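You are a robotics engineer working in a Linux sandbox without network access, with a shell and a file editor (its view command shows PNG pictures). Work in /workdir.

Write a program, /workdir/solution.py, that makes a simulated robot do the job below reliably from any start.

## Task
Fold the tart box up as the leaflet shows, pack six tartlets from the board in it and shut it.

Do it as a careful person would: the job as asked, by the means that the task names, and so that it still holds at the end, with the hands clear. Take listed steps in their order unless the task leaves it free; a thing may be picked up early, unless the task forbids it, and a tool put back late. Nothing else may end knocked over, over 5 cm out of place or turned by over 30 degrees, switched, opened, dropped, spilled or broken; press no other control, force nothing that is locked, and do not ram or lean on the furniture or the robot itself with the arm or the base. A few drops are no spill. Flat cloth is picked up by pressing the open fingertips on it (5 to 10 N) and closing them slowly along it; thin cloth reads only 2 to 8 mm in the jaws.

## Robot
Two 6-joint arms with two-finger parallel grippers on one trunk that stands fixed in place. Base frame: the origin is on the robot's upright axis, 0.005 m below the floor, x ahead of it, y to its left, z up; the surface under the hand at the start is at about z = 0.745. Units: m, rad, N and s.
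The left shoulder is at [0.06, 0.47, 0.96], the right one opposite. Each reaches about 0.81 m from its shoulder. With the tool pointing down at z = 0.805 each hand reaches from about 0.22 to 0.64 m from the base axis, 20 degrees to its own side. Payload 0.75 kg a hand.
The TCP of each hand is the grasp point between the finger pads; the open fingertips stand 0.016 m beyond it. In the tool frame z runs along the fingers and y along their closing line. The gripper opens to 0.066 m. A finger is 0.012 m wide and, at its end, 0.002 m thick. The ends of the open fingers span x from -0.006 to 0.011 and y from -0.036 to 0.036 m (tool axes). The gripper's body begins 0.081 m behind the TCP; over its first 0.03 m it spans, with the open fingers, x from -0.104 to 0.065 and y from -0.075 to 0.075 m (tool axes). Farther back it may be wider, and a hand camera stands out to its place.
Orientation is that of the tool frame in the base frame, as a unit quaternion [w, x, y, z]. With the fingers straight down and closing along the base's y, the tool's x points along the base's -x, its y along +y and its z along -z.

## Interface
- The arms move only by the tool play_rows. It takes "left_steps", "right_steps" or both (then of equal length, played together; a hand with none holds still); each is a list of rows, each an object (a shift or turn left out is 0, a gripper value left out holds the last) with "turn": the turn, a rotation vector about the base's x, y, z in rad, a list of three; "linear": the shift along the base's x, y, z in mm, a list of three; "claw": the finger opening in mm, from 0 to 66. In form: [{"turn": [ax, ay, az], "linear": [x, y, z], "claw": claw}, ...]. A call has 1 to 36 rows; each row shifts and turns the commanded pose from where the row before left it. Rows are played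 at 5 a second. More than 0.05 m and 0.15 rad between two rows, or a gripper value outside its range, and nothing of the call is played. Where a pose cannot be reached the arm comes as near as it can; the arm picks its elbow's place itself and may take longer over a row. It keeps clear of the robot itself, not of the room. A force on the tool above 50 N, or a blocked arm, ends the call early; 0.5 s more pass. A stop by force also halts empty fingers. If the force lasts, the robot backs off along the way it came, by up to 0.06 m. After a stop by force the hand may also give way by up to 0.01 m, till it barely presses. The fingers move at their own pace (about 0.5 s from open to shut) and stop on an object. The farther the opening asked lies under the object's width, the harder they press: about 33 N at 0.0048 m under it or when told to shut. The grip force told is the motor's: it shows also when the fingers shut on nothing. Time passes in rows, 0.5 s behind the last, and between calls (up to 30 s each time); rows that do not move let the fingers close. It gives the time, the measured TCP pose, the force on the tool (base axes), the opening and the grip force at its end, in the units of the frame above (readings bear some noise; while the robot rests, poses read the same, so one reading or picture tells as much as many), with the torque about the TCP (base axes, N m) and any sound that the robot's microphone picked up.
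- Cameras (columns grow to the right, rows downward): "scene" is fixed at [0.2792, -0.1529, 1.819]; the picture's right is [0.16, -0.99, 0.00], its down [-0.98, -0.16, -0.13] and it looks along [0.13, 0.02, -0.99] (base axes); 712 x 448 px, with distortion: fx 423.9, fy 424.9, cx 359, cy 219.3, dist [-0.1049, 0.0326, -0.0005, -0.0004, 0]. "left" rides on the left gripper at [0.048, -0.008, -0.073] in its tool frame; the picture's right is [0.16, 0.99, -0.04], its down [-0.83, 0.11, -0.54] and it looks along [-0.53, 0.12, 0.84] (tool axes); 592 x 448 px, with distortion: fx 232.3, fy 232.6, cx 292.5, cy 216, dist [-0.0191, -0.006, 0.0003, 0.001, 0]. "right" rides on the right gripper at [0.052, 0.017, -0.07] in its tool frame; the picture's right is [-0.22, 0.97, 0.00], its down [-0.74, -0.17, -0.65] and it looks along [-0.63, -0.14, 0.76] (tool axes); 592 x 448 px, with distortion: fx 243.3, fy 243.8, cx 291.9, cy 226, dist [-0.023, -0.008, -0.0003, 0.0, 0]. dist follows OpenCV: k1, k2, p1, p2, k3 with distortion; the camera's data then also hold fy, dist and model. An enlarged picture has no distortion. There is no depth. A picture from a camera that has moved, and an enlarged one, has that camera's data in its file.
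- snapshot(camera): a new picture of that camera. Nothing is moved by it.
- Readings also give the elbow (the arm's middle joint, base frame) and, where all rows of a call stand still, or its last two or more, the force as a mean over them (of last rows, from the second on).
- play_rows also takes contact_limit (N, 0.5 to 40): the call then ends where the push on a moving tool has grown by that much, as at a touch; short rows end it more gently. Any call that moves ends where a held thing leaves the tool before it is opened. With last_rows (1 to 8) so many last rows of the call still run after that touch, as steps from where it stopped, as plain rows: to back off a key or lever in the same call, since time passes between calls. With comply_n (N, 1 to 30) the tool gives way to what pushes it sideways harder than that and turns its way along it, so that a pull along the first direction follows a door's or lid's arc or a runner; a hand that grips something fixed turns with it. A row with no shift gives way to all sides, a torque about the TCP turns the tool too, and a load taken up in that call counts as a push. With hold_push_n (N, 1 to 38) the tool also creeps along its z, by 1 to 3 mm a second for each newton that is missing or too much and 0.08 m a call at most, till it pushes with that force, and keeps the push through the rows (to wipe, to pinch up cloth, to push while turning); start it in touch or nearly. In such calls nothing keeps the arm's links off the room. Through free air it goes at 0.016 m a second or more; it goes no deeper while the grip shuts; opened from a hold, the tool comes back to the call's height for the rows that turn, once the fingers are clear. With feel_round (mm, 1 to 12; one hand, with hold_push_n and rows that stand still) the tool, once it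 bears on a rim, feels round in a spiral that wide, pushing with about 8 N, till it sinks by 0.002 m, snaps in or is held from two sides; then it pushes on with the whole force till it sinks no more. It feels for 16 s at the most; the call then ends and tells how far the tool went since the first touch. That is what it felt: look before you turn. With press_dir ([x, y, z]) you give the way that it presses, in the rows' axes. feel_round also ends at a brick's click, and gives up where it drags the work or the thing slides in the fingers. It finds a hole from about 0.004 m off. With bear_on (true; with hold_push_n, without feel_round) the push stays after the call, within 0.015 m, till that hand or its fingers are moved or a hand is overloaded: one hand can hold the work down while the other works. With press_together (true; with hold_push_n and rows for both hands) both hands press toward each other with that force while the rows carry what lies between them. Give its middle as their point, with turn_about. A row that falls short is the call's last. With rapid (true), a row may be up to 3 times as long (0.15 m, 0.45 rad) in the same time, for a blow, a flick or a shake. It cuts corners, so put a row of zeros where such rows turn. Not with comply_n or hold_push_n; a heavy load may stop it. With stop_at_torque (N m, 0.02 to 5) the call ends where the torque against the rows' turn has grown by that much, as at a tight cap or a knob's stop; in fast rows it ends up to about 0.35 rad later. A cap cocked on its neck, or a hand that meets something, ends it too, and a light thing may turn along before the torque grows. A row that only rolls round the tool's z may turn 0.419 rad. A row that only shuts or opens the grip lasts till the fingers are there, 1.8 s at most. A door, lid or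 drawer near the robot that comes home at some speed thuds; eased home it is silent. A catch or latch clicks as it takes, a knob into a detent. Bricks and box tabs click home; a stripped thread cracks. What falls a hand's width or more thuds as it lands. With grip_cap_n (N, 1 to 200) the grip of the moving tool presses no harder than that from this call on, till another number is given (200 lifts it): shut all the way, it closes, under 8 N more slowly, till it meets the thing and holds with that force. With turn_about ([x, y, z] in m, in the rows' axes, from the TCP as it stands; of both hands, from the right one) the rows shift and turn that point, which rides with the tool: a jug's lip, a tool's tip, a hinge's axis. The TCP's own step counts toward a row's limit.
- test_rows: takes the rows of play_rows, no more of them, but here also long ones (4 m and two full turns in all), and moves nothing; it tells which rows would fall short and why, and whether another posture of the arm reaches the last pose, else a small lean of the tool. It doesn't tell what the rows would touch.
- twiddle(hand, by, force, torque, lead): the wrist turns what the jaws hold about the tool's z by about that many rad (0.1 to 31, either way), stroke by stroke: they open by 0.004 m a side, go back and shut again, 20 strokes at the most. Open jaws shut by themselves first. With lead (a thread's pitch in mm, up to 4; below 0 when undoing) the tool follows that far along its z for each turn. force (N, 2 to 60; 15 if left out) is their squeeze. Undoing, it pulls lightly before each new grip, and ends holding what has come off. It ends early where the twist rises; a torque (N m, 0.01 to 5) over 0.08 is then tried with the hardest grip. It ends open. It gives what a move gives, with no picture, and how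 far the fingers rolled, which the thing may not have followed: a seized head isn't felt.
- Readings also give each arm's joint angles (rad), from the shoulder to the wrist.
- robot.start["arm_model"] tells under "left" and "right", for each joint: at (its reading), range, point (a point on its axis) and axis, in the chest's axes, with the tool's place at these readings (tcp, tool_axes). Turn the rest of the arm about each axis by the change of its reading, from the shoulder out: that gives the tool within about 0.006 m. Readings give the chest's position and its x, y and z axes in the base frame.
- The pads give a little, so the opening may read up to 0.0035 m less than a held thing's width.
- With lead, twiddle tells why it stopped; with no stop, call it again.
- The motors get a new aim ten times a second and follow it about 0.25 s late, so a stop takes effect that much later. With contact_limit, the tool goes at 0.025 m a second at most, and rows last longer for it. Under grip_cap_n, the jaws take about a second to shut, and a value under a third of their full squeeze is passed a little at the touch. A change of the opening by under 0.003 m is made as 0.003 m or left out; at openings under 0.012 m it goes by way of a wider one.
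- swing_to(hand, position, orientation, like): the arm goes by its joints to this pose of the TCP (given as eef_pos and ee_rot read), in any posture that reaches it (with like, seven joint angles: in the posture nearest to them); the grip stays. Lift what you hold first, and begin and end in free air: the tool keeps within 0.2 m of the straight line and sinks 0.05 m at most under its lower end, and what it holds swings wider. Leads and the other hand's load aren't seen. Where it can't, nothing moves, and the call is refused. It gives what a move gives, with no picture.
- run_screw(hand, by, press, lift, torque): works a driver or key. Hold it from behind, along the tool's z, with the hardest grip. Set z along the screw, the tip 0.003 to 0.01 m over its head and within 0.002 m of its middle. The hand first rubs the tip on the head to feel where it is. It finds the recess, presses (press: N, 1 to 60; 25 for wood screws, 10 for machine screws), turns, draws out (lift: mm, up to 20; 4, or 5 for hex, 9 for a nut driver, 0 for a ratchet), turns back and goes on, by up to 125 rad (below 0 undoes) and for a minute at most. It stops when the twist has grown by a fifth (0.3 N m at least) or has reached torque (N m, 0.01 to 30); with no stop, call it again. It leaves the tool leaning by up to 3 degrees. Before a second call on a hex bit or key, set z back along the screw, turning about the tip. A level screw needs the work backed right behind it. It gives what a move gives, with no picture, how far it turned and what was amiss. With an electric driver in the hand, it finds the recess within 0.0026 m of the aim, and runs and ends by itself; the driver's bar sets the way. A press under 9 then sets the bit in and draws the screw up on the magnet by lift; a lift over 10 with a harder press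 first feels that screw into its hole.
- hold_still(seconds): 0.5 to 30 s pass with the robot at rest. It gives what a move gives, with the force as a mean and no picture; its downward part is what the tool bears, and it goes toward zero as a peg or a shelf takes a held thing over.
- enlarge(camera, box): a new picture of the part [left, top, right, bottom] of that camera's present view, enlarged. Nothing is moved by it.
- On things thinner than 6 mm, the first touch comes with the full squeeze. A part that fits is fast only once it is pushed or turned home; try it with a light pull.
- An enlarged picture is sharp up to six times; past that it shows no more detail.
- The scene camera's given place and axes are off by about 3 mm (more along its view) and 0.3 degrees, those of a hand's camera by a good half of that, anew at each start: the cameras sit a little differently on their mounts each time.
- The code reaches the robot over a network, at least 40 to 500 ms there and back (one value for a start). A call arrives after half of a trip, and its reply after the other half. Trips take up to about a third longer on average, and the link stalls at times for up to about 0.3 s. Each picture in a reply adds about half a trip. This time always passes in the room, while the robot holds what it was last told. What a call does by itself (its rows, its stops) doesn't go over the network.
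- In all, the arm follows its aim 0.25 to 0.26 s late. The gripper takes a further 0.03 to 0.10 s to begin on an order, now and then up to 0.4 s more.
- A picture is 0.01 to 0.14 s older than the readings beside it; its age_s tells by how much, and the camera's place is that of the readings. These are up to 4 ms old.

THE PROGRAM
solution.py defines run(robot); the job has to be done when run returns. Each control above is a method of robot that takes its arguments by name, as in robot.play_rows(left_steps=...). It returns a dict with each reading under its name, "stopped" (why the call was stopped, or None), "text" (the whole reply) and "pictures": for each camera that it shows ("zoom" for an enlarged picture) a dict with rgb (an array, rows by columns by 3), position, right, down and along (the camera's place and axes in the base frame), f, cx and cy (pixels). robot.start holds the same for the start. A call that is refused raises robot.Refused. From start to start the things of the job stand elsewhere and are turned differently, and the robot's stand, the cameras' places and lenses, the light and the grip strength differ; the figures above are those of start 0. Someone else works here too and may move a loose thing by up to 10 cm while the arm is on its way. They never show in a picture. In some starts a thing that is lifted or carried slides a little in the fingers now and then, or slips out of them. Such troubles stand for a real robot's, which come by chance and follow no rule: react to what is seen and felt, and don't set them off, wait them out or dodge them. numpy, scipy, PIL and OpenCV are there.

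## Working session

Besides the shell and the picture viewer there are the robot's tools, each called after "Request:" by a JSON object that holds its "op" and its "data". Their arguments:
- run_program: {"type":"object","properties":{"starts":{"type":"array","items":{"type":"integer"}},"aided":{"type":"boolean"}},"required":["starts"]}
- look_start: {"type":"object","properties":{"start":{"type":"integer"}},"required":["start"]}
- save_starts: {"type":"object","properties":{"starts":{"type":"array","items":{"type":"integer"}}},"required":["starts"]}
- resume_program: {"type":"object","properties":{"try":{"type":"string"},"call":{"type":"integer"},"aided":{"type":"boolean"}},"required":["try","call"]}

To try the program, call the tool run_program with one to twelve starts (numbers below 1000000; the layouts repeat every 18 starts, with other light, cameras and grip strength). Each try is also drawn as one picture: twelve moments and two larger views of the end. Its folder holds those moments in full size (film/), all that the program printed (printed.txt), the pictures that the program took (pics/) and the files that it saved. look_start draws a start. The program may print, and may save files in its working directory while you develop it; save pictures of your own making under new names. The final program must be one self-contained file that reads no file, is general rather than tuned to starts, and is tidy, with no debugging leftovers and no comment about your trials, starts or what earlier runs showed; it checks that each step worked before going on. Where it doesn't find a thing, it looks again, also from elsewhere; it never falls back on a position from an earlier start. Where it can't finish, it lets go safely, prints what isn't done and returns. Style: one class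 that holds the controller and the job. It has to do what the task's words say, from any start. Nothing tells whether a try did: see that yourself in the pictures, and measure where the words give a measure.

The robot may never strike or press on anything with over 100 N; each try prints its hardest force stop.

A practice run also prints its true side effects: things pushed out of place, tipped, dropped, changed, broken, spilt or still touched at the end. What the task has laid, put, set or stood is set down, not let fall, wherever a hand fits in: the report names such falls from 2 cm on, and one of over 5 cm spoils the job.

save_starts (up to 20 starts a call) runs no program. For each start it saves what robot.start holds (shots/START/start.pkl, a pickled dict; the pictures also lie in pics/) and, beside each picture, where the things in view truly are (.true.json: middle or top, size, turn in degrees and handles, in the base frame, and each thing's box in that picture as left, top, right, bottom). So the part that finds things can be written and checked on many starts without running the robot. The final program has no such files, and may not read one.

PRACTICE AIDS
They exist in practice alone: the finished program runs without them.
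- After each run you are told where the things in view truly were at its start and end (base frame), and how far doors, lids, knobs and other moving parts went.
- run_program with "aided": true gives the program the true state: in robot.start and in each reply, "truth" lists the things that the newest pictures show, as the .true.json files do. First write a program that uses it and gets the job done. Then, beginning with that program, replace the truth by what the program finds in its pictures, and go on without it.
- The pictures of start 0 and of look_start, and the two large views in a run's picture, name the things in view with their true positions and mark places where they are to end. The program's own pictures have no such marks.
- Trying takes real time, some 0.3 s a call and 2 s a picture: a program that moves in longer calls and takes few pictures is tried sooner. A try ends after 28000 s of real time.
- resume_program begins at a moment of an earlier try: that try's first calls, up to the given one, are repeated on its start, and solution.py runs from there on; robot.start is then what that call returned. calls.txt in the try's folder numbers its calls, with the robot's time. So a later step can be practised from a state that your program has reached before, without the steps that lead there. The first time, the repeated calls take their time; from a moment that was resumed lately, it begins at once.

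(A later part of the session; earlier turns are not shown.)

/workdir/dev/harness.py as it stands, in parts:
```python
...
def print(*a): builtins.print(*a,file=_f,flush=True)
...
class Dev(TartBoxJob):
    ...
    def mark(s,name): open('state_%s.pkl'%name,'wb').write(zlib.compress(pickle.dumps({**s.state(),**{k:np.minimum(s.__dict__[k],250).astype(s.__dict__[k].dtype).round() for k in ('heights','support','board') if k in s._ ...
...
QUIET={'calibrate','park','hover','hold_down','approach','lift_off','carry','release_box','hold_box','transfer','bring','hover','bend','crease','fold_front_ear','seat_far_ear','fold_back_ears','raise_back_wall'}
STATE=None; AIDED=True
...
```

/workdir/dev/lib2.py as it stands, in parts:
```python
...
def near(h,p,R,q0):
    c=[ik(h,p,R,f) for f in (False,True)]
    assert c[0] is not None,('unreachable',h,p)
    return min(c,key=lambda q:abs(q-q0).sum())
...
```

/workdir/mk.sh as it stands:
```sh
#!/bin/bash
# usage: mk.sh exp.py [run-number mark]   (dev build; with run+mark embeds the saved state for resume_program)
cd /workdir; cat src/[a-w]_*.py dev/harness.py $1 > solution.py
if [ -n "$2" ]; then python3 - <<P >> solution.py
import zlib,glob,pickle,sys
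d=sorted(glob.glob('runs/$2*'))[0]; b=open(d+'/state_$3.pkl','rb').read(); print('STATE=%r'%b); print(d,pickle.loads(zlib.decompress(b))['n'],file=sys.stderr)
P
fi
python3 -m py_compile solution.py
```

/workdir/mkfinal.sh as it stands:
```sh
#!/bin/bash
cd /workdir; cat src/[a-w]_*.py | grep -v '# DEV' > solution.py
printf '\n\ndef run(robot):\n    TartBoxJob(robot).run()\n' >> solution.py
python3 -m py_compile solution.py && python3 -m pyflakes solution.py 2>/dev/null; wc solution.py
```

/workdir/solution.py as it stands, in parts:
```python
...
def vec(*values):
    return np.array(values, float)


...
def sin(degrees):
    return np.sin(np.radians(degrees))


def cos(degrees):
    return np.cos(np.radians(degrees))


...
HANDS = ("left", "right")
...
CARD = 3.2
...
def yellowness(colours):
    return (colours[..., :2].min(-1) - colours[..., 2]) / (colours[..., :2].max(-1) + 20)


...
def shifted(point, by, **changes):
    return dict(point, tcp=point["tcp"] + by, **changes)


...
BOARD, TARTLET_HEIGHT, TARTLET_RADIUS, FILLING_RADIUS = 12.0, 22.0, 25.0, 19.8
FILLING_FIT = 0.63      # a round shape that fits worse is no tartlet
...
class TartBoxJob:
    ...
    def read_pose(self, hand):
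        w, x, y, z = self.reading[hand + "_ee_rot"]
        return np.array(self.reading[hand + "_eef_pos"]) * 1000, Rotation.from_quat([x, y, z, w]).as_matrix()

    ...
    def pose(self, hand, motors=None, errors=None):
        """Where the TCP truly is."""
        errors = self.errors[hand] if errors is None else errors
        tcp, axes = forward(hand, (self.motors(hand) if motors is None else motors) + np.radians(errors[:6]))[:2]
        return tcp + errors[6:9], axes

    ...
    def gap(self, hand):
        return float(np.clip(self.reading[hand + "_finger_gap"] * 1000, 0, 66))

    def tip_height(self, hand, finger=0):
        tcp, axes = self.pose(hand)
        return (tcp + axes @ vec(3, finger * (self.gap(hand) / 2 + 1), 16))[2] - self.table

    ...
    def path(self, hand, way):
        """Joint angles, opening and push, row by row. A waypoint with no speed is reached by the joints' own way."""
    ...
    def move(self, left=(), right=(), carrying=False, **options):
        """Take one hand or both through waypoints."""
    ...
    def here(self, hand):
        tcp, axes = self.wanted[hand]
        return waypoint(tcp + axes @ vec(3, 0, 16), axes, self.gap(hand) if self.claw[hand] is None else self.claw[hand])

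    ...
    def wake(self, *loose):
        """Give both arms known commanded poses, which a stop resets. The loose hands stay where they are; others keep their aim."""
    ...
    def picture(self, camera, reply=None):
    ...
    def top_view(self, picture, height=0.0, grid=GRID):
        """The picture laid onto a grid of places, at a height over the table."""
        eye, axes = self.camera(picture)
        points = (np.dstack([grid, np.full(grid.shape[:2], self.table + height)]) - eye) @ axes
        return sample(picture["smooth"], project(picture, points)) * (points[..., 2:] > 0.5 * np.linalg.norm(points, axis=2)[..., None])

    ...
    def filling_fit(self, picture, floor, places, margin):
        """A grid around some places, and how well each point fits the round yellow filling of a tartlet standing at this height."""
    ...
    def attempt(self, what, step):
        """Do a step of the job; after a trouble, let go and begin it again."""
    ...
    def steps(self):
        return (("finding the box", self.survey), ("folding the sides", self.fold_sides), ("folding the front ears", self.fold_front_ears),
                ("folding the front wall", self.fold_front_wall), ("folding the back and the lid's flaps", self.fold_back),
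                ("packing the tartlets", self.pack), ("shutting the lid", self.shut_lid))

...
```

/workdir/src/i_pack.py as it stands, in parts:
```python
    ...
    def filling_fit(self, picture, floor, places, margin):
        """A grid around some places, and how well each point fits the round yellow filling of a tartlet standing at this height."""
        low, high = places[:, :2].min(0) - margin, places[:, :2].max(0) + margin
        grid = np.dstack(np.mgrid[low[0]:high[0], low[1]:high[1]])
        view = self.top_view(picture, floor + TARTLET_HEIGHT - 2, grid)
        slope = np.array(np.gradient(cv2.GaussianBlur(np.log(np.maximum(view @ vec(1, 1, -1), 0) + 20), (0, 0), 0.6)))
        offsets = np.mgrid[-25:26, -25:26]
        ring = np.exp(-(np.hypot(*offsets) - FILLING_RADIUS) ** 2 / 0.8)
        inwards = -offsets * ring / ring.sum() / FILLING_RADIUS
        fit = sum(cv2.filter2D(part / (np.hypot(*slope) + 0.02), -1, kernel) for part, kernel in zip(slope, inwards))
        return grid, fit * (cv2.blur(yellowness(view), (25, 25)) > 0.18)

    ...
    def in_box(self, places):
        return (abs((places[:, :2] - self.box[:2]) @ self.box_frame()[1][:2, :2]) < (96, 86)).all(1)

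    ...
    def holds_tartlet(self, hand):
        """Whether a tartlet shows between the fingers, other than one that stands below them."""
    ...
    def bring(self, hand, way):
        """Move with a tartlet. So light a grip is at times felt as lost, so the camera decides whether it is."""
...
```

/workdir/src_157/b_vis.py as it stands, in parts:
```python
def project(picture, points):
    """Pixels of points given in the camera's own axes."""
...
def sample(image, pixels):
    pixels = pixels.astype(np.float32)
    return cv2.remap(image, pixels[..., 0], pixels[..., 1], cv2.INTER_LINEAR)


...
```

```bash
cd /workdir && cat > dev/held.py <<'E'
import sys,glob,os,json,pickle,numpy as np,cv2
sys.path.insert(0,'/workdir')
import final_v2 as S
from PIL import Image
num=lambda f:int(os.path.basename(f).split('_')[0])
class J(S.TartBoxJob):
    def __init__(s): s.table=0.
    def camera(s,p,e=None): return p['mount']
def mounts(start):
    st=pickle.load(open(f'shots/{start}/start.pkl','rb')); j=J(); j.reading=st; out={}
    for h in S.HANDS:
        p=st['pictures'][h]; tcp,tool=j.read_pose(h)
        out[h]=((np.array(p['position'])*1000-tcp)@tool, tool.T@np.c_[p['right'],p['down'],p['along']])
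    return out
def load(f,m):
    p=json.load(open(f[:-4]+'.json')); p['rgb']=np.array(Image.open(f).convert('RGB'))
    p['smooth']=cv2.GaussianBlur(p['rgb'].astype(np.float32),(0,0),0.7)
    eye,ax=np.array(p['position'])*1000,np.c_[p['right'],p['down'],p['along']]; p['mount']=eye,ax
    e,a=m['left' if 'left' in f else 'right']; tool=ax@a.T
    return p,eye-tool@e,tool
def checks(d):
    fs=sorted(glob.glob(d+'/pics/*.png'),key=num)
    sc=[i for i,f in enumerate(fs) if 'scene' in f and num(f)>380 and i+1<len(fs) and 'zoom' in fs[i+1] and num(fs[i+1])==num(f)+1]
    for a,b in zip(sc,sc[1:]):
        hs=[f for f in fs[a+2:b] if 'left' in f or 'right' in f]
        for k,f in enumerate(hs):
            if k>=1: yield k,f
if __name__=='__main__':
    j=J(); rows=[]
    for d in sorted(glob.glob(f'runs/{sys.argv[1]}_start*')):
        s=d.split('start')[1]; m=mounts(s)
        for k,f in checks(d):
            p,tcp,axes=load(f,m)
            mid=tcp+axes@S.vec(3,0,5.5)+S.Z*3; ring=np.c_[S.cos(np.arange(0,360,20)),S.sin(np.arange(0,360,20))]
            v=j.top_view(p,mid[2],mid[:2]+np.multiply.outer((4,8,12),ring)); y=np.median(S.yellowness(v))
            drops=np.arange(-10,40,1.5); prof=[]
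            for dr in drops:
                g,fit=j.filling_fit(p,mid[2]-(S.TARTLET_HEIGHT-2)-dr,mid[None],42)
                fit*=np.linalg.norm(g-mid[:2],axis=2)<16
                prof.append((fit.max(),dr,np.linalg.norm(g.reshape(-1,2)[fit.argmax()]-mid[:2])))
            b=max(prof); near=max(q for q in prof if q[1]<11); far=max(q for q in prof if q[1]>17)
            print(s,os.path.basename(f)[:-4],k,'y %.2f'%y,'best %.2f at %.1f off %.1f'%b,'near %.2f far %.2f@%.0f'%(near[0],far[0],far[1]))
E
python3 dev/held.py 159 > /tmp/h.txt; awk '$3>=2' /tmp/h.txt | sort -k5 -n | head -30; echo; awk '$3>=2' /tmp/h.txt | sort -k13 -n | head -20; echo; awk '$3>=2' /tmp/h.txt | sort -k9 -n | awk '{printf "%s ",$9}'; echo; awk '$3>=2' /tmp/h.txt | sort -k15 -n | tail -20; grep -n "TARTLET_HEIGHT =\|FILLING_RADIUS" solution.py | head -3
```

```text
411 535_right 2 y 0.23 best 0.80 at 23.0 off 5.1 near 0.50 far 0.80@23
406 500_right 2 y 0.24 best 0.53 at 2.0 off 2.2 near 0.53 far 0.50@34
406 503_right 3 y 0.24 best 0.61 at 3.5 off 15.3 near 0.61 far 0.54@18
409 480_left 2 y 0.24 best 0.57 at -4.0 off 5.1 near 0.57 far 0.24@18
409 483_left 3 y 0.25 best 0.62 at -2.5 off 8.0 near 0.62 far 0.42@35
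409 532_right 3 y 0.25 best 0.74 at 26.0 off 11.7 near 0.53 far 0.74@26
404 485_left 3 y 0.26 best 0.61 at -2.5 off 6.1 near 0.61 far 0.54@24
409 652_right 3 y 0.26 best 0.61 at 5.0 off 5.4 near 0.61 far 0.20@18
406 479_left 3 y 0.28 best 0.73 at -5.5 off 5.7 near 0.73 far 0.42@29
402 525_left 3 y 0.29 best 0.64 at 3.5 off 7.2 near 0.64 far 0.40@26
409 648_right 2 y 0.29 best 0.60 at 5.0 off 5.8 near 0.60 far 0.27@18
401 429_right 3 y 0.30 best 0.83 at 2.0 off 2.2 near 0.83 far 0.58@23
406 523_right 3 y 0.30 best 0.59 at -7.0 off 4.0 near 0.59 far 0.50@20
402 492_left 3 y 0.31 best 0.57 at -2.5 off 10.6 near 0.57 far 0.33@32
406 476_left 2 y 0.31 best 0.69 at -7.0 off 6.7 near 0.69 far 0.27@20
401 476_right 3 y 0.32 best 0.71 at -10.0 off 6.7 near 0.71 far 0.51@18
402 582_right 2 y 0.32 best 0.54 at 2.0 off 10.4 near 0.54 far 0.30@40
404 483_left 2 y 0.32 best 0.59 at -2.5 off 8.6 near 0.59 far 0.35@20
409 508_left 3 y 0.32 best 0.79 at -1.0 off 3.2 near 0.79 far 0.46@18
402 584_right 3 y 0.33 best 0.63 at 0.5 off 5.1 near 0.63 far 0.00@40
404 445_right 4 y 0.33 best 0.65 at 5.0 off 2.8 near 0.65 far 0.59@20
407 563_left 3 y 0.33 best 0.62 at 5.0 off 12.2 near 0.62 far 0.02@22
401 427_right 2 y 0.34 best 0.78 at 2.0 off 2.2 near 0.78 far 0.57@18
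402 523_left 2 y 0.34 best 0.60 at 5.0 off 9.2 near 0.60 far 0.39@22
403 571_right 2 y 0.34 best 0.84 at 32.0 off 3.2 near 0.71 far 0.84@32
406 430_left 3 y 0.34 best 0.76 at -1.0 off 2.8 near 0.76 far 0.58@22
404 438_right 2 y 0.35 best 0.66 at -5.5 off 5.8 near 0.66 far 0.56@23
404 442_right 3 y 0.35 best 0.67 at -10.0 off 9.2 near 0.67 far 0.56@23
408 494_left 3 y 0.35 best 0.77 at 0.5 off 0.0 near 0.77 far 0.45@24
402 487_left 2 y 0.36 best 0.56 at -1.0 off 15.8 near 0.56 far 0.29@23

411 535_right 2 y 0.23 best 0.80 at 23.0 off 5.1 near 0.50 far 0.80@23
406 500_right 2 y 0.24 best 0.53 at 2.0 off 2.2 near 0.53 far 0.50@34
409 532_right 3 y 0.25 best 0.74 at 26.0 off 11.7 near 0.53 far 0.74@26
402 582_right 2 y 0.32 best 0.54 at 2.0 off 10.4 near 0.54 far 0.30@40
402 487_left 2 y 0.36 best 0.56 at -1.0 off 15.8 near 0.56 far 0.29@23
405 668_left 2 y 0.57 best 0.85 at 23.0 off 4.0 near 0.56 far 0.85@23
408 491_left 2 y 0.39 best 0.56 at -2.5 off 7.8 near 0.56 far 0.29@20
402 492_left 3 y 0.31 best 0.57 at -2.5 off 10.6 near 0.57 far 0.33@32
407 560_left 2 y 0.36 best 0.57 at -1.0 off 14.9 near 0.57 far 0.25@18
409 480_left 2 y 0.24 best 0.57 at -4.0 off 5.1 near 0.57 far 0.24@18
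404 483_left 2 y 0.32 best 0.59 at -2.5 off 8.6 near 0.59 far 0.35@20
406 523_right 3 y 0.30 best 0.59 at -7.0 off 4.0 near 0.59 far 0.50@20
408 510_right 2 y 0.49 best 0.61 at 21.5 off 8.1 near 0.59 far 0.61@22
402 462_left 2 y 0.41 best 0.60 at 8.0 off 7.6 near 0.60 far 0.47@18
402 523_left 2 y 0.34 best 0.60 at 5.0 off 9.2 near 0.60 far 0.39@22
409 648_right 2 y 0.29 best 0.60 at 5.0 off 5.8 near 0.60 far 0.27@18
404 485_left 3 y 0.26 best 0.61 at -2.5 off 6.1 near 0.61 far 0.54@24
406 503_right 3 y 0.24 best 0.61 at 3.5 off 15.3 near 0.61 far 0.54@18
409 652_right 3 y 0.26 best 0.61 at 5.0 off 5.4 near 0.61 far 0.20@18
407 563_left 3 y 0.33 best 0.62 at 5.0 off 12.2 near 0.62 far 0.02@22

-10.0 -10.0 -10.0 -10.0 -10.0 -10.0 -10.0 -8.5 -8.5 -7.0 -7.0 -7.0 -7.0 -7.0 -7.0 -5.5 -5.5 -5.5 -5.5 -5.5 -5.5 -5.5 -5.5 -5.5 -5.5 -5.5 -5.5 -5.5 -5.5 -5.5 -5.5 -5.5 -5.5 -5.5 -4.0 -4.0 -4.0 -4.0 -4.0 -4.0 -4.0 -4.0 -4.0 -4.0 -4.0 -4.0 -4.0 -4.0 -4.0 -4.0 -4.0 -4.0 -4.0 -4.0 -4.0 -2.5 -2.5 -2.5 -2.5 -2.5 -2.5 -2.5 -2.5 -2.5 -2.5 -2.5 -2.5 -2.5 -2.5 -2.5 -2.5 -2.5 -2.5 -2.5 -2.5 -2.5 -2.5 -2.5 -2.5 -2.5 -2.5 -2.5 -1.0 -1.0 -1.0 -1.0 -1.0 -1.0 -1.0 -1.0 -1.0 -1.0 -1.0 -1.0 -1.0 -1.0 -1.0 -1.0 -1.0 -1.0 -1.0 -1.0 -1.0 -1.0 -1.0 -1.0 -1.0 -1.0 -1.0 0.5 0.5 0.5 0.5 0.5 0.5 0.5 0.5 0.5 0.5 0.5 0.5 0.5 0.5 0.5 0.5 0.5 0.5 0.5 2.0 2.0 2.0 2.0 2.0 2.0 2.0 2.0 2.0 3.5 3.5 3.5 3.5 5.0 5.0 5.0 5.0 5.0 5.0 5.0 5.0 6.5 8.0 8.0 8.0 8.0 11.0 11.0 21.5 23.0 23.0 24.5 26.0 26.0 32.0 
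401 429_right 3 y 0.30 best 0.83 at 2.0 off 2.2 near 0.83 far 0.58@23
402 549_left 2 y 0.42 best 0.76 at -1.0 off 2.8 near 0.76 far 0.58@18
406 430_left 3 y 0.34 best 0.76 at -1.0 off 2.8 near 0.76 far 0.58@22
401 497_right 2 y 0.40 best 0.78 at 2.0 off 4.1 near 0.78 far 0.59@18
404 445_right 4 y 0.33 best 0.65 at 5.0 off 2.8 near 0.65 far 0.59@20
400 520_left 3 y 0.52 best 0.80 at 6.5 off 4.1 near 0.80 far 0.60@18
409 504_left 2 y 0.40 best 0.73 at 0.5 off 2.0 near 0.73 far 0.60@20
402 464_left 3 y 0.39 best 0.71 at 8.0 off 6.4 near 0.71 far 0.61@18
408 510_right 2 y 0.49 best 0.61 at 21.5 off 8.1 near 0.59 far 0.61@22
403 550_right 3 y 0.56 best 0.80 at 2.0 off 0.0 near 0.80 far 0.62@18
403 638_right 2 y 0.59 best 0.75 at 8.0 off 2.0 near 0.75 far 0.64@18
403 640_right 3 y 0.61 best 0.76 at 8.0 off 2.0 near 0.76 far 0.64@18
408 512_right 3 y 0.47 best 0.73 at -10.0 off 8.2 near 0.73 far 0.64@18
401 448_right 2 y 0.41 best 0.75 at -10.0 off 3.0 near 0.75 far 0.65@18
403 531_right 2 y 0.53 best 0.67 at 26.0 off 5.0 near 0.65 far 0.67@26
409 532_right 3 y 0.25 best 0.74 at 26.0 off 11.7 near 0.53 far 0.74@26
411 535_right 2 y 0.23 best 0.80 at 23.0 off 5.1 near 0.50 far 0.80@23
405 584_left 2 y 0.41 best 0.83 at 24.5 off 2.2 near 0.78 far 0.83@24
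403 571_right 2 y 0.34 best 0.84 at 32.0 off 3.2 near 0.71 far 0.84@32
405 668_left 2 y 0.57 best 0.85 at 23.0 off 4.0 near 0.56 far 0.85@23
335:BOARD, TARTLET_HEIGHT, TARTLET_RADIUS, FILLING_RADIUS = 12.0, 22.0, 25.0, 19.8
1467:        ring = np.exp(-(np.hypot(*offsets) - FILLING_RADIUS) ** 2 / 0.8)
1468:        inwards = -offsets * ring / ring.sum() / FILLING_RADIUS
```

```bash
cd /workdir && cat > dev/held2.py <<'E'
from held import *
j=J()
def pattern(p,pix):
    light=np.log(p['smooth'].sum(2)+30)
    return S.sample(light-cv2.GaussianBlur(light,(0,0),3),pix).ravel()
out={}
for d in sorted(glob.glob(f'runs/{sys.argv[1]}_start*')):
    s=d.split('start')[1]; m=mounts(s)
    fs=sorted(glob.glob(d+'/pics/*.png'),key=num)
    cs=list(checks(d))
    for (k,f),(k2,f2) in zip(cs,cs[1:]+[(0,0)]):
        if k==1: f2=fs[fs.index(f)-1]; kind='standing'
        elif k2==k+1: kind='held'
        else: continue
        p,tcp,axes=load(f,m); p2,tcp2,_=load(f2,m)
        mid=tcp+axes@S.vec(3,0,5.5)+S.Z*3
        eye,ax=p['mount']
        g=np.dstack([*np.mgrid[-15:15:0.5,-15:15:0.5],np.zeros((60,60))])
        pix=S.project(p,(mid+g-eye)@ax)
        c=np.corrcoef(pattern(p,pix),pattern(p2,pix))[0,1]
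        out.setdefault(kind,[]).append((round(c,2),s,num(f),round(float(np.linalg.norm(tcp2-tcp)))))
for k,v in out.items():
    v.sort(); print(k,len(v),np.percentile([x[0] for x in v],[0,5,10,25,50,75,95,100])); print(v[:12]); print(v[-6:])
E
PYTHONPATH=dev python3 dev/held2.py 159; cat dev/harness.py; ls dev; ls runs/157_start312 runs/158*; grep -n "holds_tartlet" -A9 src/i_pack.py | head -70
```

```text
import zlib, pickle, builtins, traceback, time
np.set_printoptions(suppress=True, linewidth=200, precision=1)
_f=open('out.txt','w')
def print(*a): builtins.print(*a,file=_f,flush=True)
_s=lambda a,k=1:'('+' '.join('%.*f'%(k,x) for x in a)+')'
_n=lambda n:''.join(w[0] for w in n.split())
class Dev(TartBoxJob):
    def __init__(s,robot):
        s.n=0; s.T={}; s.log=[]; s.tips={h:0 for h in HANDS}; s.shown={}; s.t0=None; s.quiet=False; s.looking=None; s.take(robot.start); super().__init__(robot)
    def take(s,r):
        for t in r.get('truth',[]):
            if t['name']!='tartlet': s.T[t['name'].replace('tart box ','')]=t
        N={t['name']:t for t in r.get('truth',[])}
        if 'tart box lid' in N and 'tart box' in N and 'tart box back wall' not in N:
            b=N['tart box']; d=(np.array(N['tart box lid']['pivot'])-b['centre'])*1000@about(Z,b['yaw']); s.T['back wall']=dict(now=bearing((d[1]-86.5,d[2]-b['tilt']*1.5))-b['tilt'])
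        if 'truth' in r: s.fresh=[t['name'].replace('tart box ','') for t in r['truth']]; s.tarts=[t for t in r['truth'] if t['name']=='tartlet']
    def call(s,c,**k):
        s.n+=1; r=super().call(c,**k); s.take(r)
        if c!='snapshot' and c!='enlarge':
            extra=[l for l in r['text'].split('\n') if not l.startswith(('time','left_','right_','chest','left joints','right joints','stops so far','head pan'))]
            if extra: print('  !!',[e[:200] for e in extra])
        return r
    def tbox(s):
        b=s.T['tart box']; t=vec(b['centre'][0]*1000,b['centre'][1]*1000,b['yaw'])
        if s.t0 is None: s.t0=s.box-t
        return t+s.t0
    def truth(s):
        if not s.T: return ''
        d=s.tbox()-s.box; now={'box':(_s(np.r_[d[:2]@about(Z,s.box[2])[:2,:2],d[2]],0) if abs(d).max()>1.6 else '0')+('tilt%g'%s.T['tart box']['tilt'] if s.T['tart box']['tilt'] else '')}
        now.update({_n(n):'%.0f'%(round(t['now'])+0.) for n,t in s.T.items() if 'now' in t})
        o=' '.join('%s=%s'%kv for kv in now.items() if s.shown.get(kv[0],'0')!=kv[1]); s.shown=now; return o
    def sync(s,box=True):
        s.angles.update({n:t['now'] for n,t in s.T.items() if n in s.angles})
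        if box: s.box=s.tbox()
    def move(s,left=(),right=(),**k):
        import sys; fr=sys._getframe(1); n=s.n
        while fr.f_code.co_name in ('settle','travel','follow'): fr=fr.f_back
        tag=fr.f_code.co_name; K=SPLIT.get(tag)
        if K and (not len(left) or not len(right)):
            for i in range(0,max(len(left),len(right)),K): s.move1(tag,left[i:i+K],right[i:i+K],**k)
        else: s.move1(tag,left,right,**k)
    def move1(s,tag,left,right,**k):
        n=s.n
        try: super().move(left,right,**k)
        finally:
            for h,w in zip(HANDS,(left,right)):
                if len(w): SERVO.append((s.n,tag,h,s.joints(h,*s.wanted[h]),s.motors(h),s.heading[h].copy(),s.lead[h].copy(),s.push[h],s.reading[h+'_contact_force']))
            o='%d %s:'%(s.n,tag); c,B=s.box_frame()
            for h,w in zip(HANDS,(left,right)):
                if not len(w):
                    if tag in SPLIT and s.push[h].any(): o+=' %sF%s'%(h[0],_s(s.reading[h+'_contact_force']@B,0))
                    continue
                p,R=s.pose(h); g=s.gap(h); sd=np.sign(w[-1]['tip'][1]); tp=lambda k:_s((p+R@vec(3,k*(g/2+1),16)-c)@B)
                o+=' %s%s%s F%s g%.1f/%.0f'%(h[0].upper(),tp(sd),tp(-sd) if sd else '',_s(s.reading[h+'_contact_force']@B,0),g,s.reading[h+'_grip_force'])+(' z%s y%s'%(_s(R[:,2]@B,2),_s(R[:,1]@B,2)) if tag in SPLIT else '')
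            if s.n>n and not s.quiet and tag not in QUIET: print(o,s.truth())
    def picture(s,camera,reply=None):
        p=super().picture(camera,reply)
        if reply is not s.robot.start: s.log.append(dict(n=s.n,pic={k:v for k,v in p.items() if k not in('smooth','rgb')},png=cv2.imencode('.png',p['rgb'])[1],state=s.state(),look=s.looking,motors={h:s.motors(h) for h in HANDS},gaps={h:s.gap(h) for h in HANDS}))
        return p
    def state(s): return pickle.loads(pickle.dumps({k:v for k,v in s.__dict__.items() if not callable(v) and k not in('overview','robot','log','reading','heights','room','support','board')}))
    def close_up(s,*a):
        p=super().close_up(*a)
        if s.looking and AIDED: s.sync(False)
        return p
    def look(s,*a,**k):
        b=s.box.copy(); an=dict(s.angles); s.looking=(s.n,a,k)
        if AIDED: s.sync(False)
        try: r=super().look(*a,**k)
        finally: s.looking=None
        d=s.box-b
        print('%d look'%s.n,_s(np.r_[d[:2]@about(Z,b[2])[:2,:2],d[2]],0),' '.join('%s~%.0f'%(_n(n),s.angles[n]) for n in dict(a[0] if a else ())),'%d/%d'%s.counts,s.truth())
        if AIDED:
            s.sync(False); d=s.tbox()-s.box
            if abs(d).max()>4: s.sync()
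        return r
    def find_blank(s):
        super().find_blank()
        if s.T: s.t0=None; s.tbox()
    def mark(s,name): open('state_%s.pkl'%name,'wb').write(zlib.compress(pickle.dumps({**s.state(),**{k:np.minimum(s.__dict__[k],250).astype(s.__dict__[k].dtype).round() for k in ('heights','support','board') if k in s.__dict__},'stage':name}))); print('== mark',name,s.n,'t=%.0f'%s.reading['time'])
SERVO=[]; SPLIT={}
QUIET={'calibrate','park','hover','hold_down','approach','lift_off','carry','release_box','hold_box','transfer','bring','hover','bend','crease','fold_front_ear','seat_far_ear','fold_back_ears','raise_back_wall'}
STATE=None; AIDED=True
def run(robot):
    extra=not {'scene','zoom'}&set(robot.start.get('pictures',()))
    if extra: robot.start={**robot.start,**robot.hold_still(seconds=0.5),**robot.snapshot(camera='scene')}
    g=Dev(robot)
    if STATE: g.__dict__.update(pickle.loads(zlib.decompress(STATE))); g.__dict__.pop('room',0); g.n+=2*extra; g.take(robot.start); g.overview=g.picture('scene')
    try: exp(g)
    except Trouble as e: print('TROUBLE',e,[f.name for f in traceback.extract_tb(e.__traceback__)])
    except Exception: print(traceback.format_exc()[-700:])
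    finally: g.mark('end'); pickle.dump(g.log,open('log.pkl','wb')); pickle.dump(SERVO,open('servo.pkl','wb'))
balls.py
dry.py
e1.py
e2.py
e3.py
e4.py
e5.py
e6.py
f1.py
fa.py
harness.py
held.py
held2.py
lay.py
lg.py
lib0.py
lib1.py
lib2.py
lift.py
maps.py
marg.py
marg2.py
off.py
ov.py
plan_plot.py
ps.py
pst.py
rst.py
sight.py
sub.py
sv.py
sysid.py
t_cal.py
t_front.py
t_fw.py
t_held.py
t_lf.py
t_map.py
t_map2.py
t_ring.py
t_sw.py
t_tart.py
t_views.py
tt.py
vis0.py
x1.py
x2.py
x3.py
x4.py
x5.py
x6.py
x7.py
x7b.py
x7c.py
x8.py
x9.py
runs/157_start312:
calls.txt
film
film.png
log.pkl
out.txt
pics
printed.txt
servo.pkl
solution.py
state_back.pkl
state_be.pkl
state_cal.pkl
state_ears.pkl
state_end.pkl
state_flat.pkl
state_front.pkl
state_sides.pkl

runs/158_start312:
calls.txt
film
film.png
log.pkl
out.txt
pics
printed.txt
servo.pkl
solution.py
state_cal.pkl
state_end.pkl
93:    def holds_tartlet(self, hand):
94-        """Whether a tartlet shows between the fingers, other than one that stands below them."""
95-        (tcp, axes), picture = self.pose(hand), self.picture(hand)
96-        middle, ring = tcp + axes @ vec(3, 0, 5.5) + Z * 3, np.c_[cos(np.arange(0, 360, 20)), sin(np.arange(0, 360, 20))]
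97-        view = self.top_view(picture, middle[2] - self.table, middle[:2] + np.multiply.outer((4, 8, 12), ring))
98-        below = self.filling_fit(picture, CARD if self.in_box(middle[None])[0] else BOARD, middle[None], 50)[1][25:-25, 25:-25]
99-        print("holds", round(np.median(yellowness(view)), 2), round(below.max(), 2), round(self.gap(hand), 1), self.reading[hand + "_grip_force"])  # DEV
100-        return below.max() < FILLING_FIT and (np.median(yellowness(view)) > 0.23 or self.reading[hand + "_grip_force"] > 1.5)
101-
102-    def bring(self, hand, way):
--
110:                if not self.holds_tartlet(hand):
111-                    return False
112-                way = way[np.argmin([np.linalg.norm(point["tcp"] - self.pose(hand)[0]) for point in way]):]
113-        self.settle(hand, way, 2.5)
114-        return True
115-
116-    def transfer(self, hand, tartlet, way, aside=np.zeros(3)):
117-        """Carry a tartlet along a way, low and lightly held, and tell whether it got there.
118-
119-        It comes down `aside` of its goal, clear of its neighbours, and is then eased over.
--
137:        held = (self.bring(hand, [shifted(way[0], Z * 24, speed=5)]) and self.holds_tartlet(hand)
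138:                and self.bring(hand, [*way[1:-2], shifted(way[-2], aside), shifted(down, aside + Z * 28)]) and self.holds_tartlet(hand)
139-                and self.bring(hand, [shifted(down, aside + Z * 5), shifted(down, Z * 4, speed=4)]))
140-        if held:
141-            self.move(**{hand: [dict(down, speed=2)]})
142-        released = dict(self.here(hand), claw=57)
143-        self.move(**{hand: [released] * 5})
144-        self.move(**{hand: [shifted(released, Z * 14, speed=4), self.aloft(hand, released)]})
145-        return held
146-
147-    def pass_on(self, tartlets, movable):Traceback (most recent call last):
  File "/workdir/dev/held2.py", line 1, in <module>
    from held import *
  File "/workdir/dev/held.py", line 1, in <module>
    import sys,glob,os,json,pickle,numpy as np,cv2
ModuleNotFoundError: No module named 'cv2'
```

```bash
cd /workdir && cmp solution.py final_v2.py && python3 dev/held2.py 159; sed -n '/^STATE=None/,$p' runs/157_start312/solution.py | tail -n +11 | cut -c1-260; echo ----; sed -n '/^STATE=None/,$p' runs/158_start312/solution.py | tail -n +11 | cut -c1-260; ls runs | grep -E '^15[5-8]' | tr '\n' ' '; grep -h "== mark back" runs/157_*/out.txt
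```

```text
standing 83 [-0.14  -0.07  -0.058 -0.03   0.     0.03   0.07   0.14 ]
[(np.float64(-0.14), '402', 572, 35), (np.float64(-0.08), '402', 510, 29), (np.float64(-0.08), '406', 492, 33), (np.float64(-0.08), '409', 474, 32), (np.float64(-0.07), '401', 537, 32), (np.float64(-0.07), '407', 456, 32), (np.float64(-0.07), '407', 535, 32), (np.float64(-0.07), '408', 406, 34), (np.float64(-0.06), '411', 570, 32), (np.float64(-0.05), '401', 420, 31), (np.float64(-0.05), '401', 516, 34), (np.float64(-0.05), '406', 445, 38)]
[(np.float64(0.07), '401', 463, 35), (np.float64(0.07), '407', 516, 32), (np.float64(0.07), '408', 506, 35), (np.float64(0.07), '411', 528, 31), (np.float64(0.1), '404', 478, 32), (np.float64(0.14), '406', 419, 30)]
held 80 [-0.08    0.3585  0.43    0.59    0.85    0.92    0.9605  0.98  ]
[(np.float64(-0.08), '409', 527, 28), (np.float64(-0.04), '400', 559, 15), (np.float64(0.01), '405', 728, 120), (np.float64(0.33), '409', 627, 174), (np.float64(0.36), '410', 419, 217), (np.float64(0.41), '407', 540, 288), (np.float64(0.42), '409', 460, 167), (np.float64(0.43), '403', 548, 200), (np.float64(0.43), '404', 442, 174), (np.float64(0.44), '411', 442, 202), (np.float64(0.48), '410', 522, 248), (np.float64(0.49), '402', 549, 298)]
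[(np.float64(0.96), '407', 461, 179), (np.float64(0.96), '409', 648, 252), (np.float64(0.97), '407', 521, 137), (np.float64(0.97), '408', 461, 109), (np.float64(0.97), '409', 553, 121), (np.float64(0.98), '404', 438, 5)]
AIDED=False
QUIET|={'tuck_lid_flap','lower_lid','let_go','roll_front_wall'}
NAMES='cal sides ears front back packed shut'.split()
def exp(g):
    if not STATE: g.wake(*HANDS)
    k=NAMES.index({'be':'front','flat':'front'}.get(g.stage,g.stage))+1 if STATE else 0
    for n,(what,f) in list(zip(NAMES,g.steps()))[k:]:
        if not g.attempt(what,f): print('Not done',n); return
        g.mark(n)
----
AIDED=False
def exp(g):
    g.wake(*HANDS); g.survey(); g.mark('cal'); g.quiet=True
    P=[0,0]
    def on_tartlet(place,yaw,lean,claw):
        axes = about(Z, yaw) @ about(Y, lean) @ tool_axes(-Z, Y)
        return waypoint(place + Z * (g.table + P[0]) + axes[:, 2] * P[1], axes, claw, speed=12)
    g.on_tartlet=on_tartlet; ok=False
    for k in range(36):
        P[:]=((19,13.5),(10.5,5),(15,10.5))[k%3]
        if not ok or k%6==0:
            g.park(*HANDS); T=g.see_tartlets()
        best=[]
        for j,t in enumerate(T):
            tops=np.c_[np.delete(T,j,0)+Z*(g.table+22),np.full(len(T)-1,25.)]
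            for yaw in range(0,360,20):
                way=[on_tartlet(np.r_[t[:2],z],yaw,-36,66) for z in (12,44,44,12)]
                best.append((g.effort('left',way)+np.interp(finger_room(way[0],tops),(-20,-2,3,10),(600,60,15,0))-on_grid(depth_in(g.board),t)/3,j,yaw,way))
        _,j,yaw,way=min(best,key=lambda b:b[0])
        ok=g.transfer('left',T[j],way[:2]+[shifted(way[1],X*60),shifted(way[1],X*-40)]+way[2:]); print('RES',P[1],int(ok),j,yaw)
155_start301 155_start309 155_start312 155_start315 155_start317 155_start318 155_start319 155_start320 155_start321 155_start322 155_start323 155_start324 156_start301 156_start309 156_start312 156_start318 156_start322 157_start312 157_start325 157_start326 157_start327 157_start328 157_start329 157_start330 157_start331 157_start332 157_start333 157_start334 157_start335 158_start312 == mark back 426 t=1079
== mark back 358 t=894
== mark back 372 t=926
== mark back 361 t=1001
== mark back 406 t=1035
== mark back 379 t=1018
== mark back 407 t=1019
== mark back 353 t=943
== mark back 349 t=925
== mark back 398 t=1093
== mark back 353 t=852
== mark back 429 t=1206
```

```bash
cd /workdir && python3 - <<'E'
p='src/i_pack.py'; s=open(p).read()
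a=s.index('    def holds_tartlet(self, hand):'); b=s.index('    def bring(self, hand, way):')
s=s[:a]+'''    def holds_tartlet(self, hand):
        """Whether a tartlet shows between the fingers, other than one that stands below them. In doubt, see if it rises with the hand."""
        def between_fingers(image):
            return self.top_view(dict(picture, smooth=image), middle[2] - self.table, middle[:2] + np.multiply.outer(np.arange(4, 13), ring))

        (tcp, axes), picture = self.pose(hand), self.picture(hand)
        middle, ring = tcp + axes @ vec(3, 0, 5.5) + Z * 3, np.c_[cos(np.arange(0, 360, 5)), sin(np.arange(0, 360, 5))]
        yellow = np.median(yellowness(between_fingers(picture["smooth"]))) > 0.23
        below = self.filling_fit(picture, CARD if self.in_box(middle[None])[0] else BOARD, middle[None], 50)[1][25:-25, 25:-25]
        print("holds", self.n, yellow, round(below.max(), 2), round(self.gap(hand), 1), self.reading[hand + "_grip_force"], round(self.tip_height(hand)))  # DEV
        below = below + globals().get("DOUBT", 0)  # DEV
        if below.max() < FILLING_FIT and (yellow or self.reading[hand + "_grip_force"] > 1.5):
            return True
        self.move(**{hand: [shifted(self.here(hand), Z * 20, speed=5)]})
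        patterns = [between_fingers(image - cv2.GaussianBlur(image, (0, 0), 3)).sum(2).ravel()
                    for image in (picture["smooth"], self.picture(hand)["smooth"])]
        print("rises", self.n, round(np.corrcoef(patterns)[0, 1], 2), round(self.pose(hand)[0][2] - tcp[2]))  # DEV
        return np.corrcoef(patterns)[0, 1] > 0.4

'''+s[b:]
open(p,'w').write(s)
E
cat > dev/x10.py <<'E'
AIDED=False; DOUBT=1
QUIET|={'tuck_lid_flap','lower_lid','let_go','roll_front_wall'}
NAMES='cal sides ears front back packed shut'.split()
def exp(g):
    if not STATE: g.wake(*HANDS)
    k=NAMES.index({'be':'front','flat':'front'}.get(g.stage,g.stage))+1 if STATE else 0
    for n,(what,f) in list(zip(NAMES,g.steps()))[k:]:
        if not g.attempt(what,f): print('Not done',n); return
        g.mark(n)
E
./mk.sh dev/x10.py && echo built
```

```text
built
```

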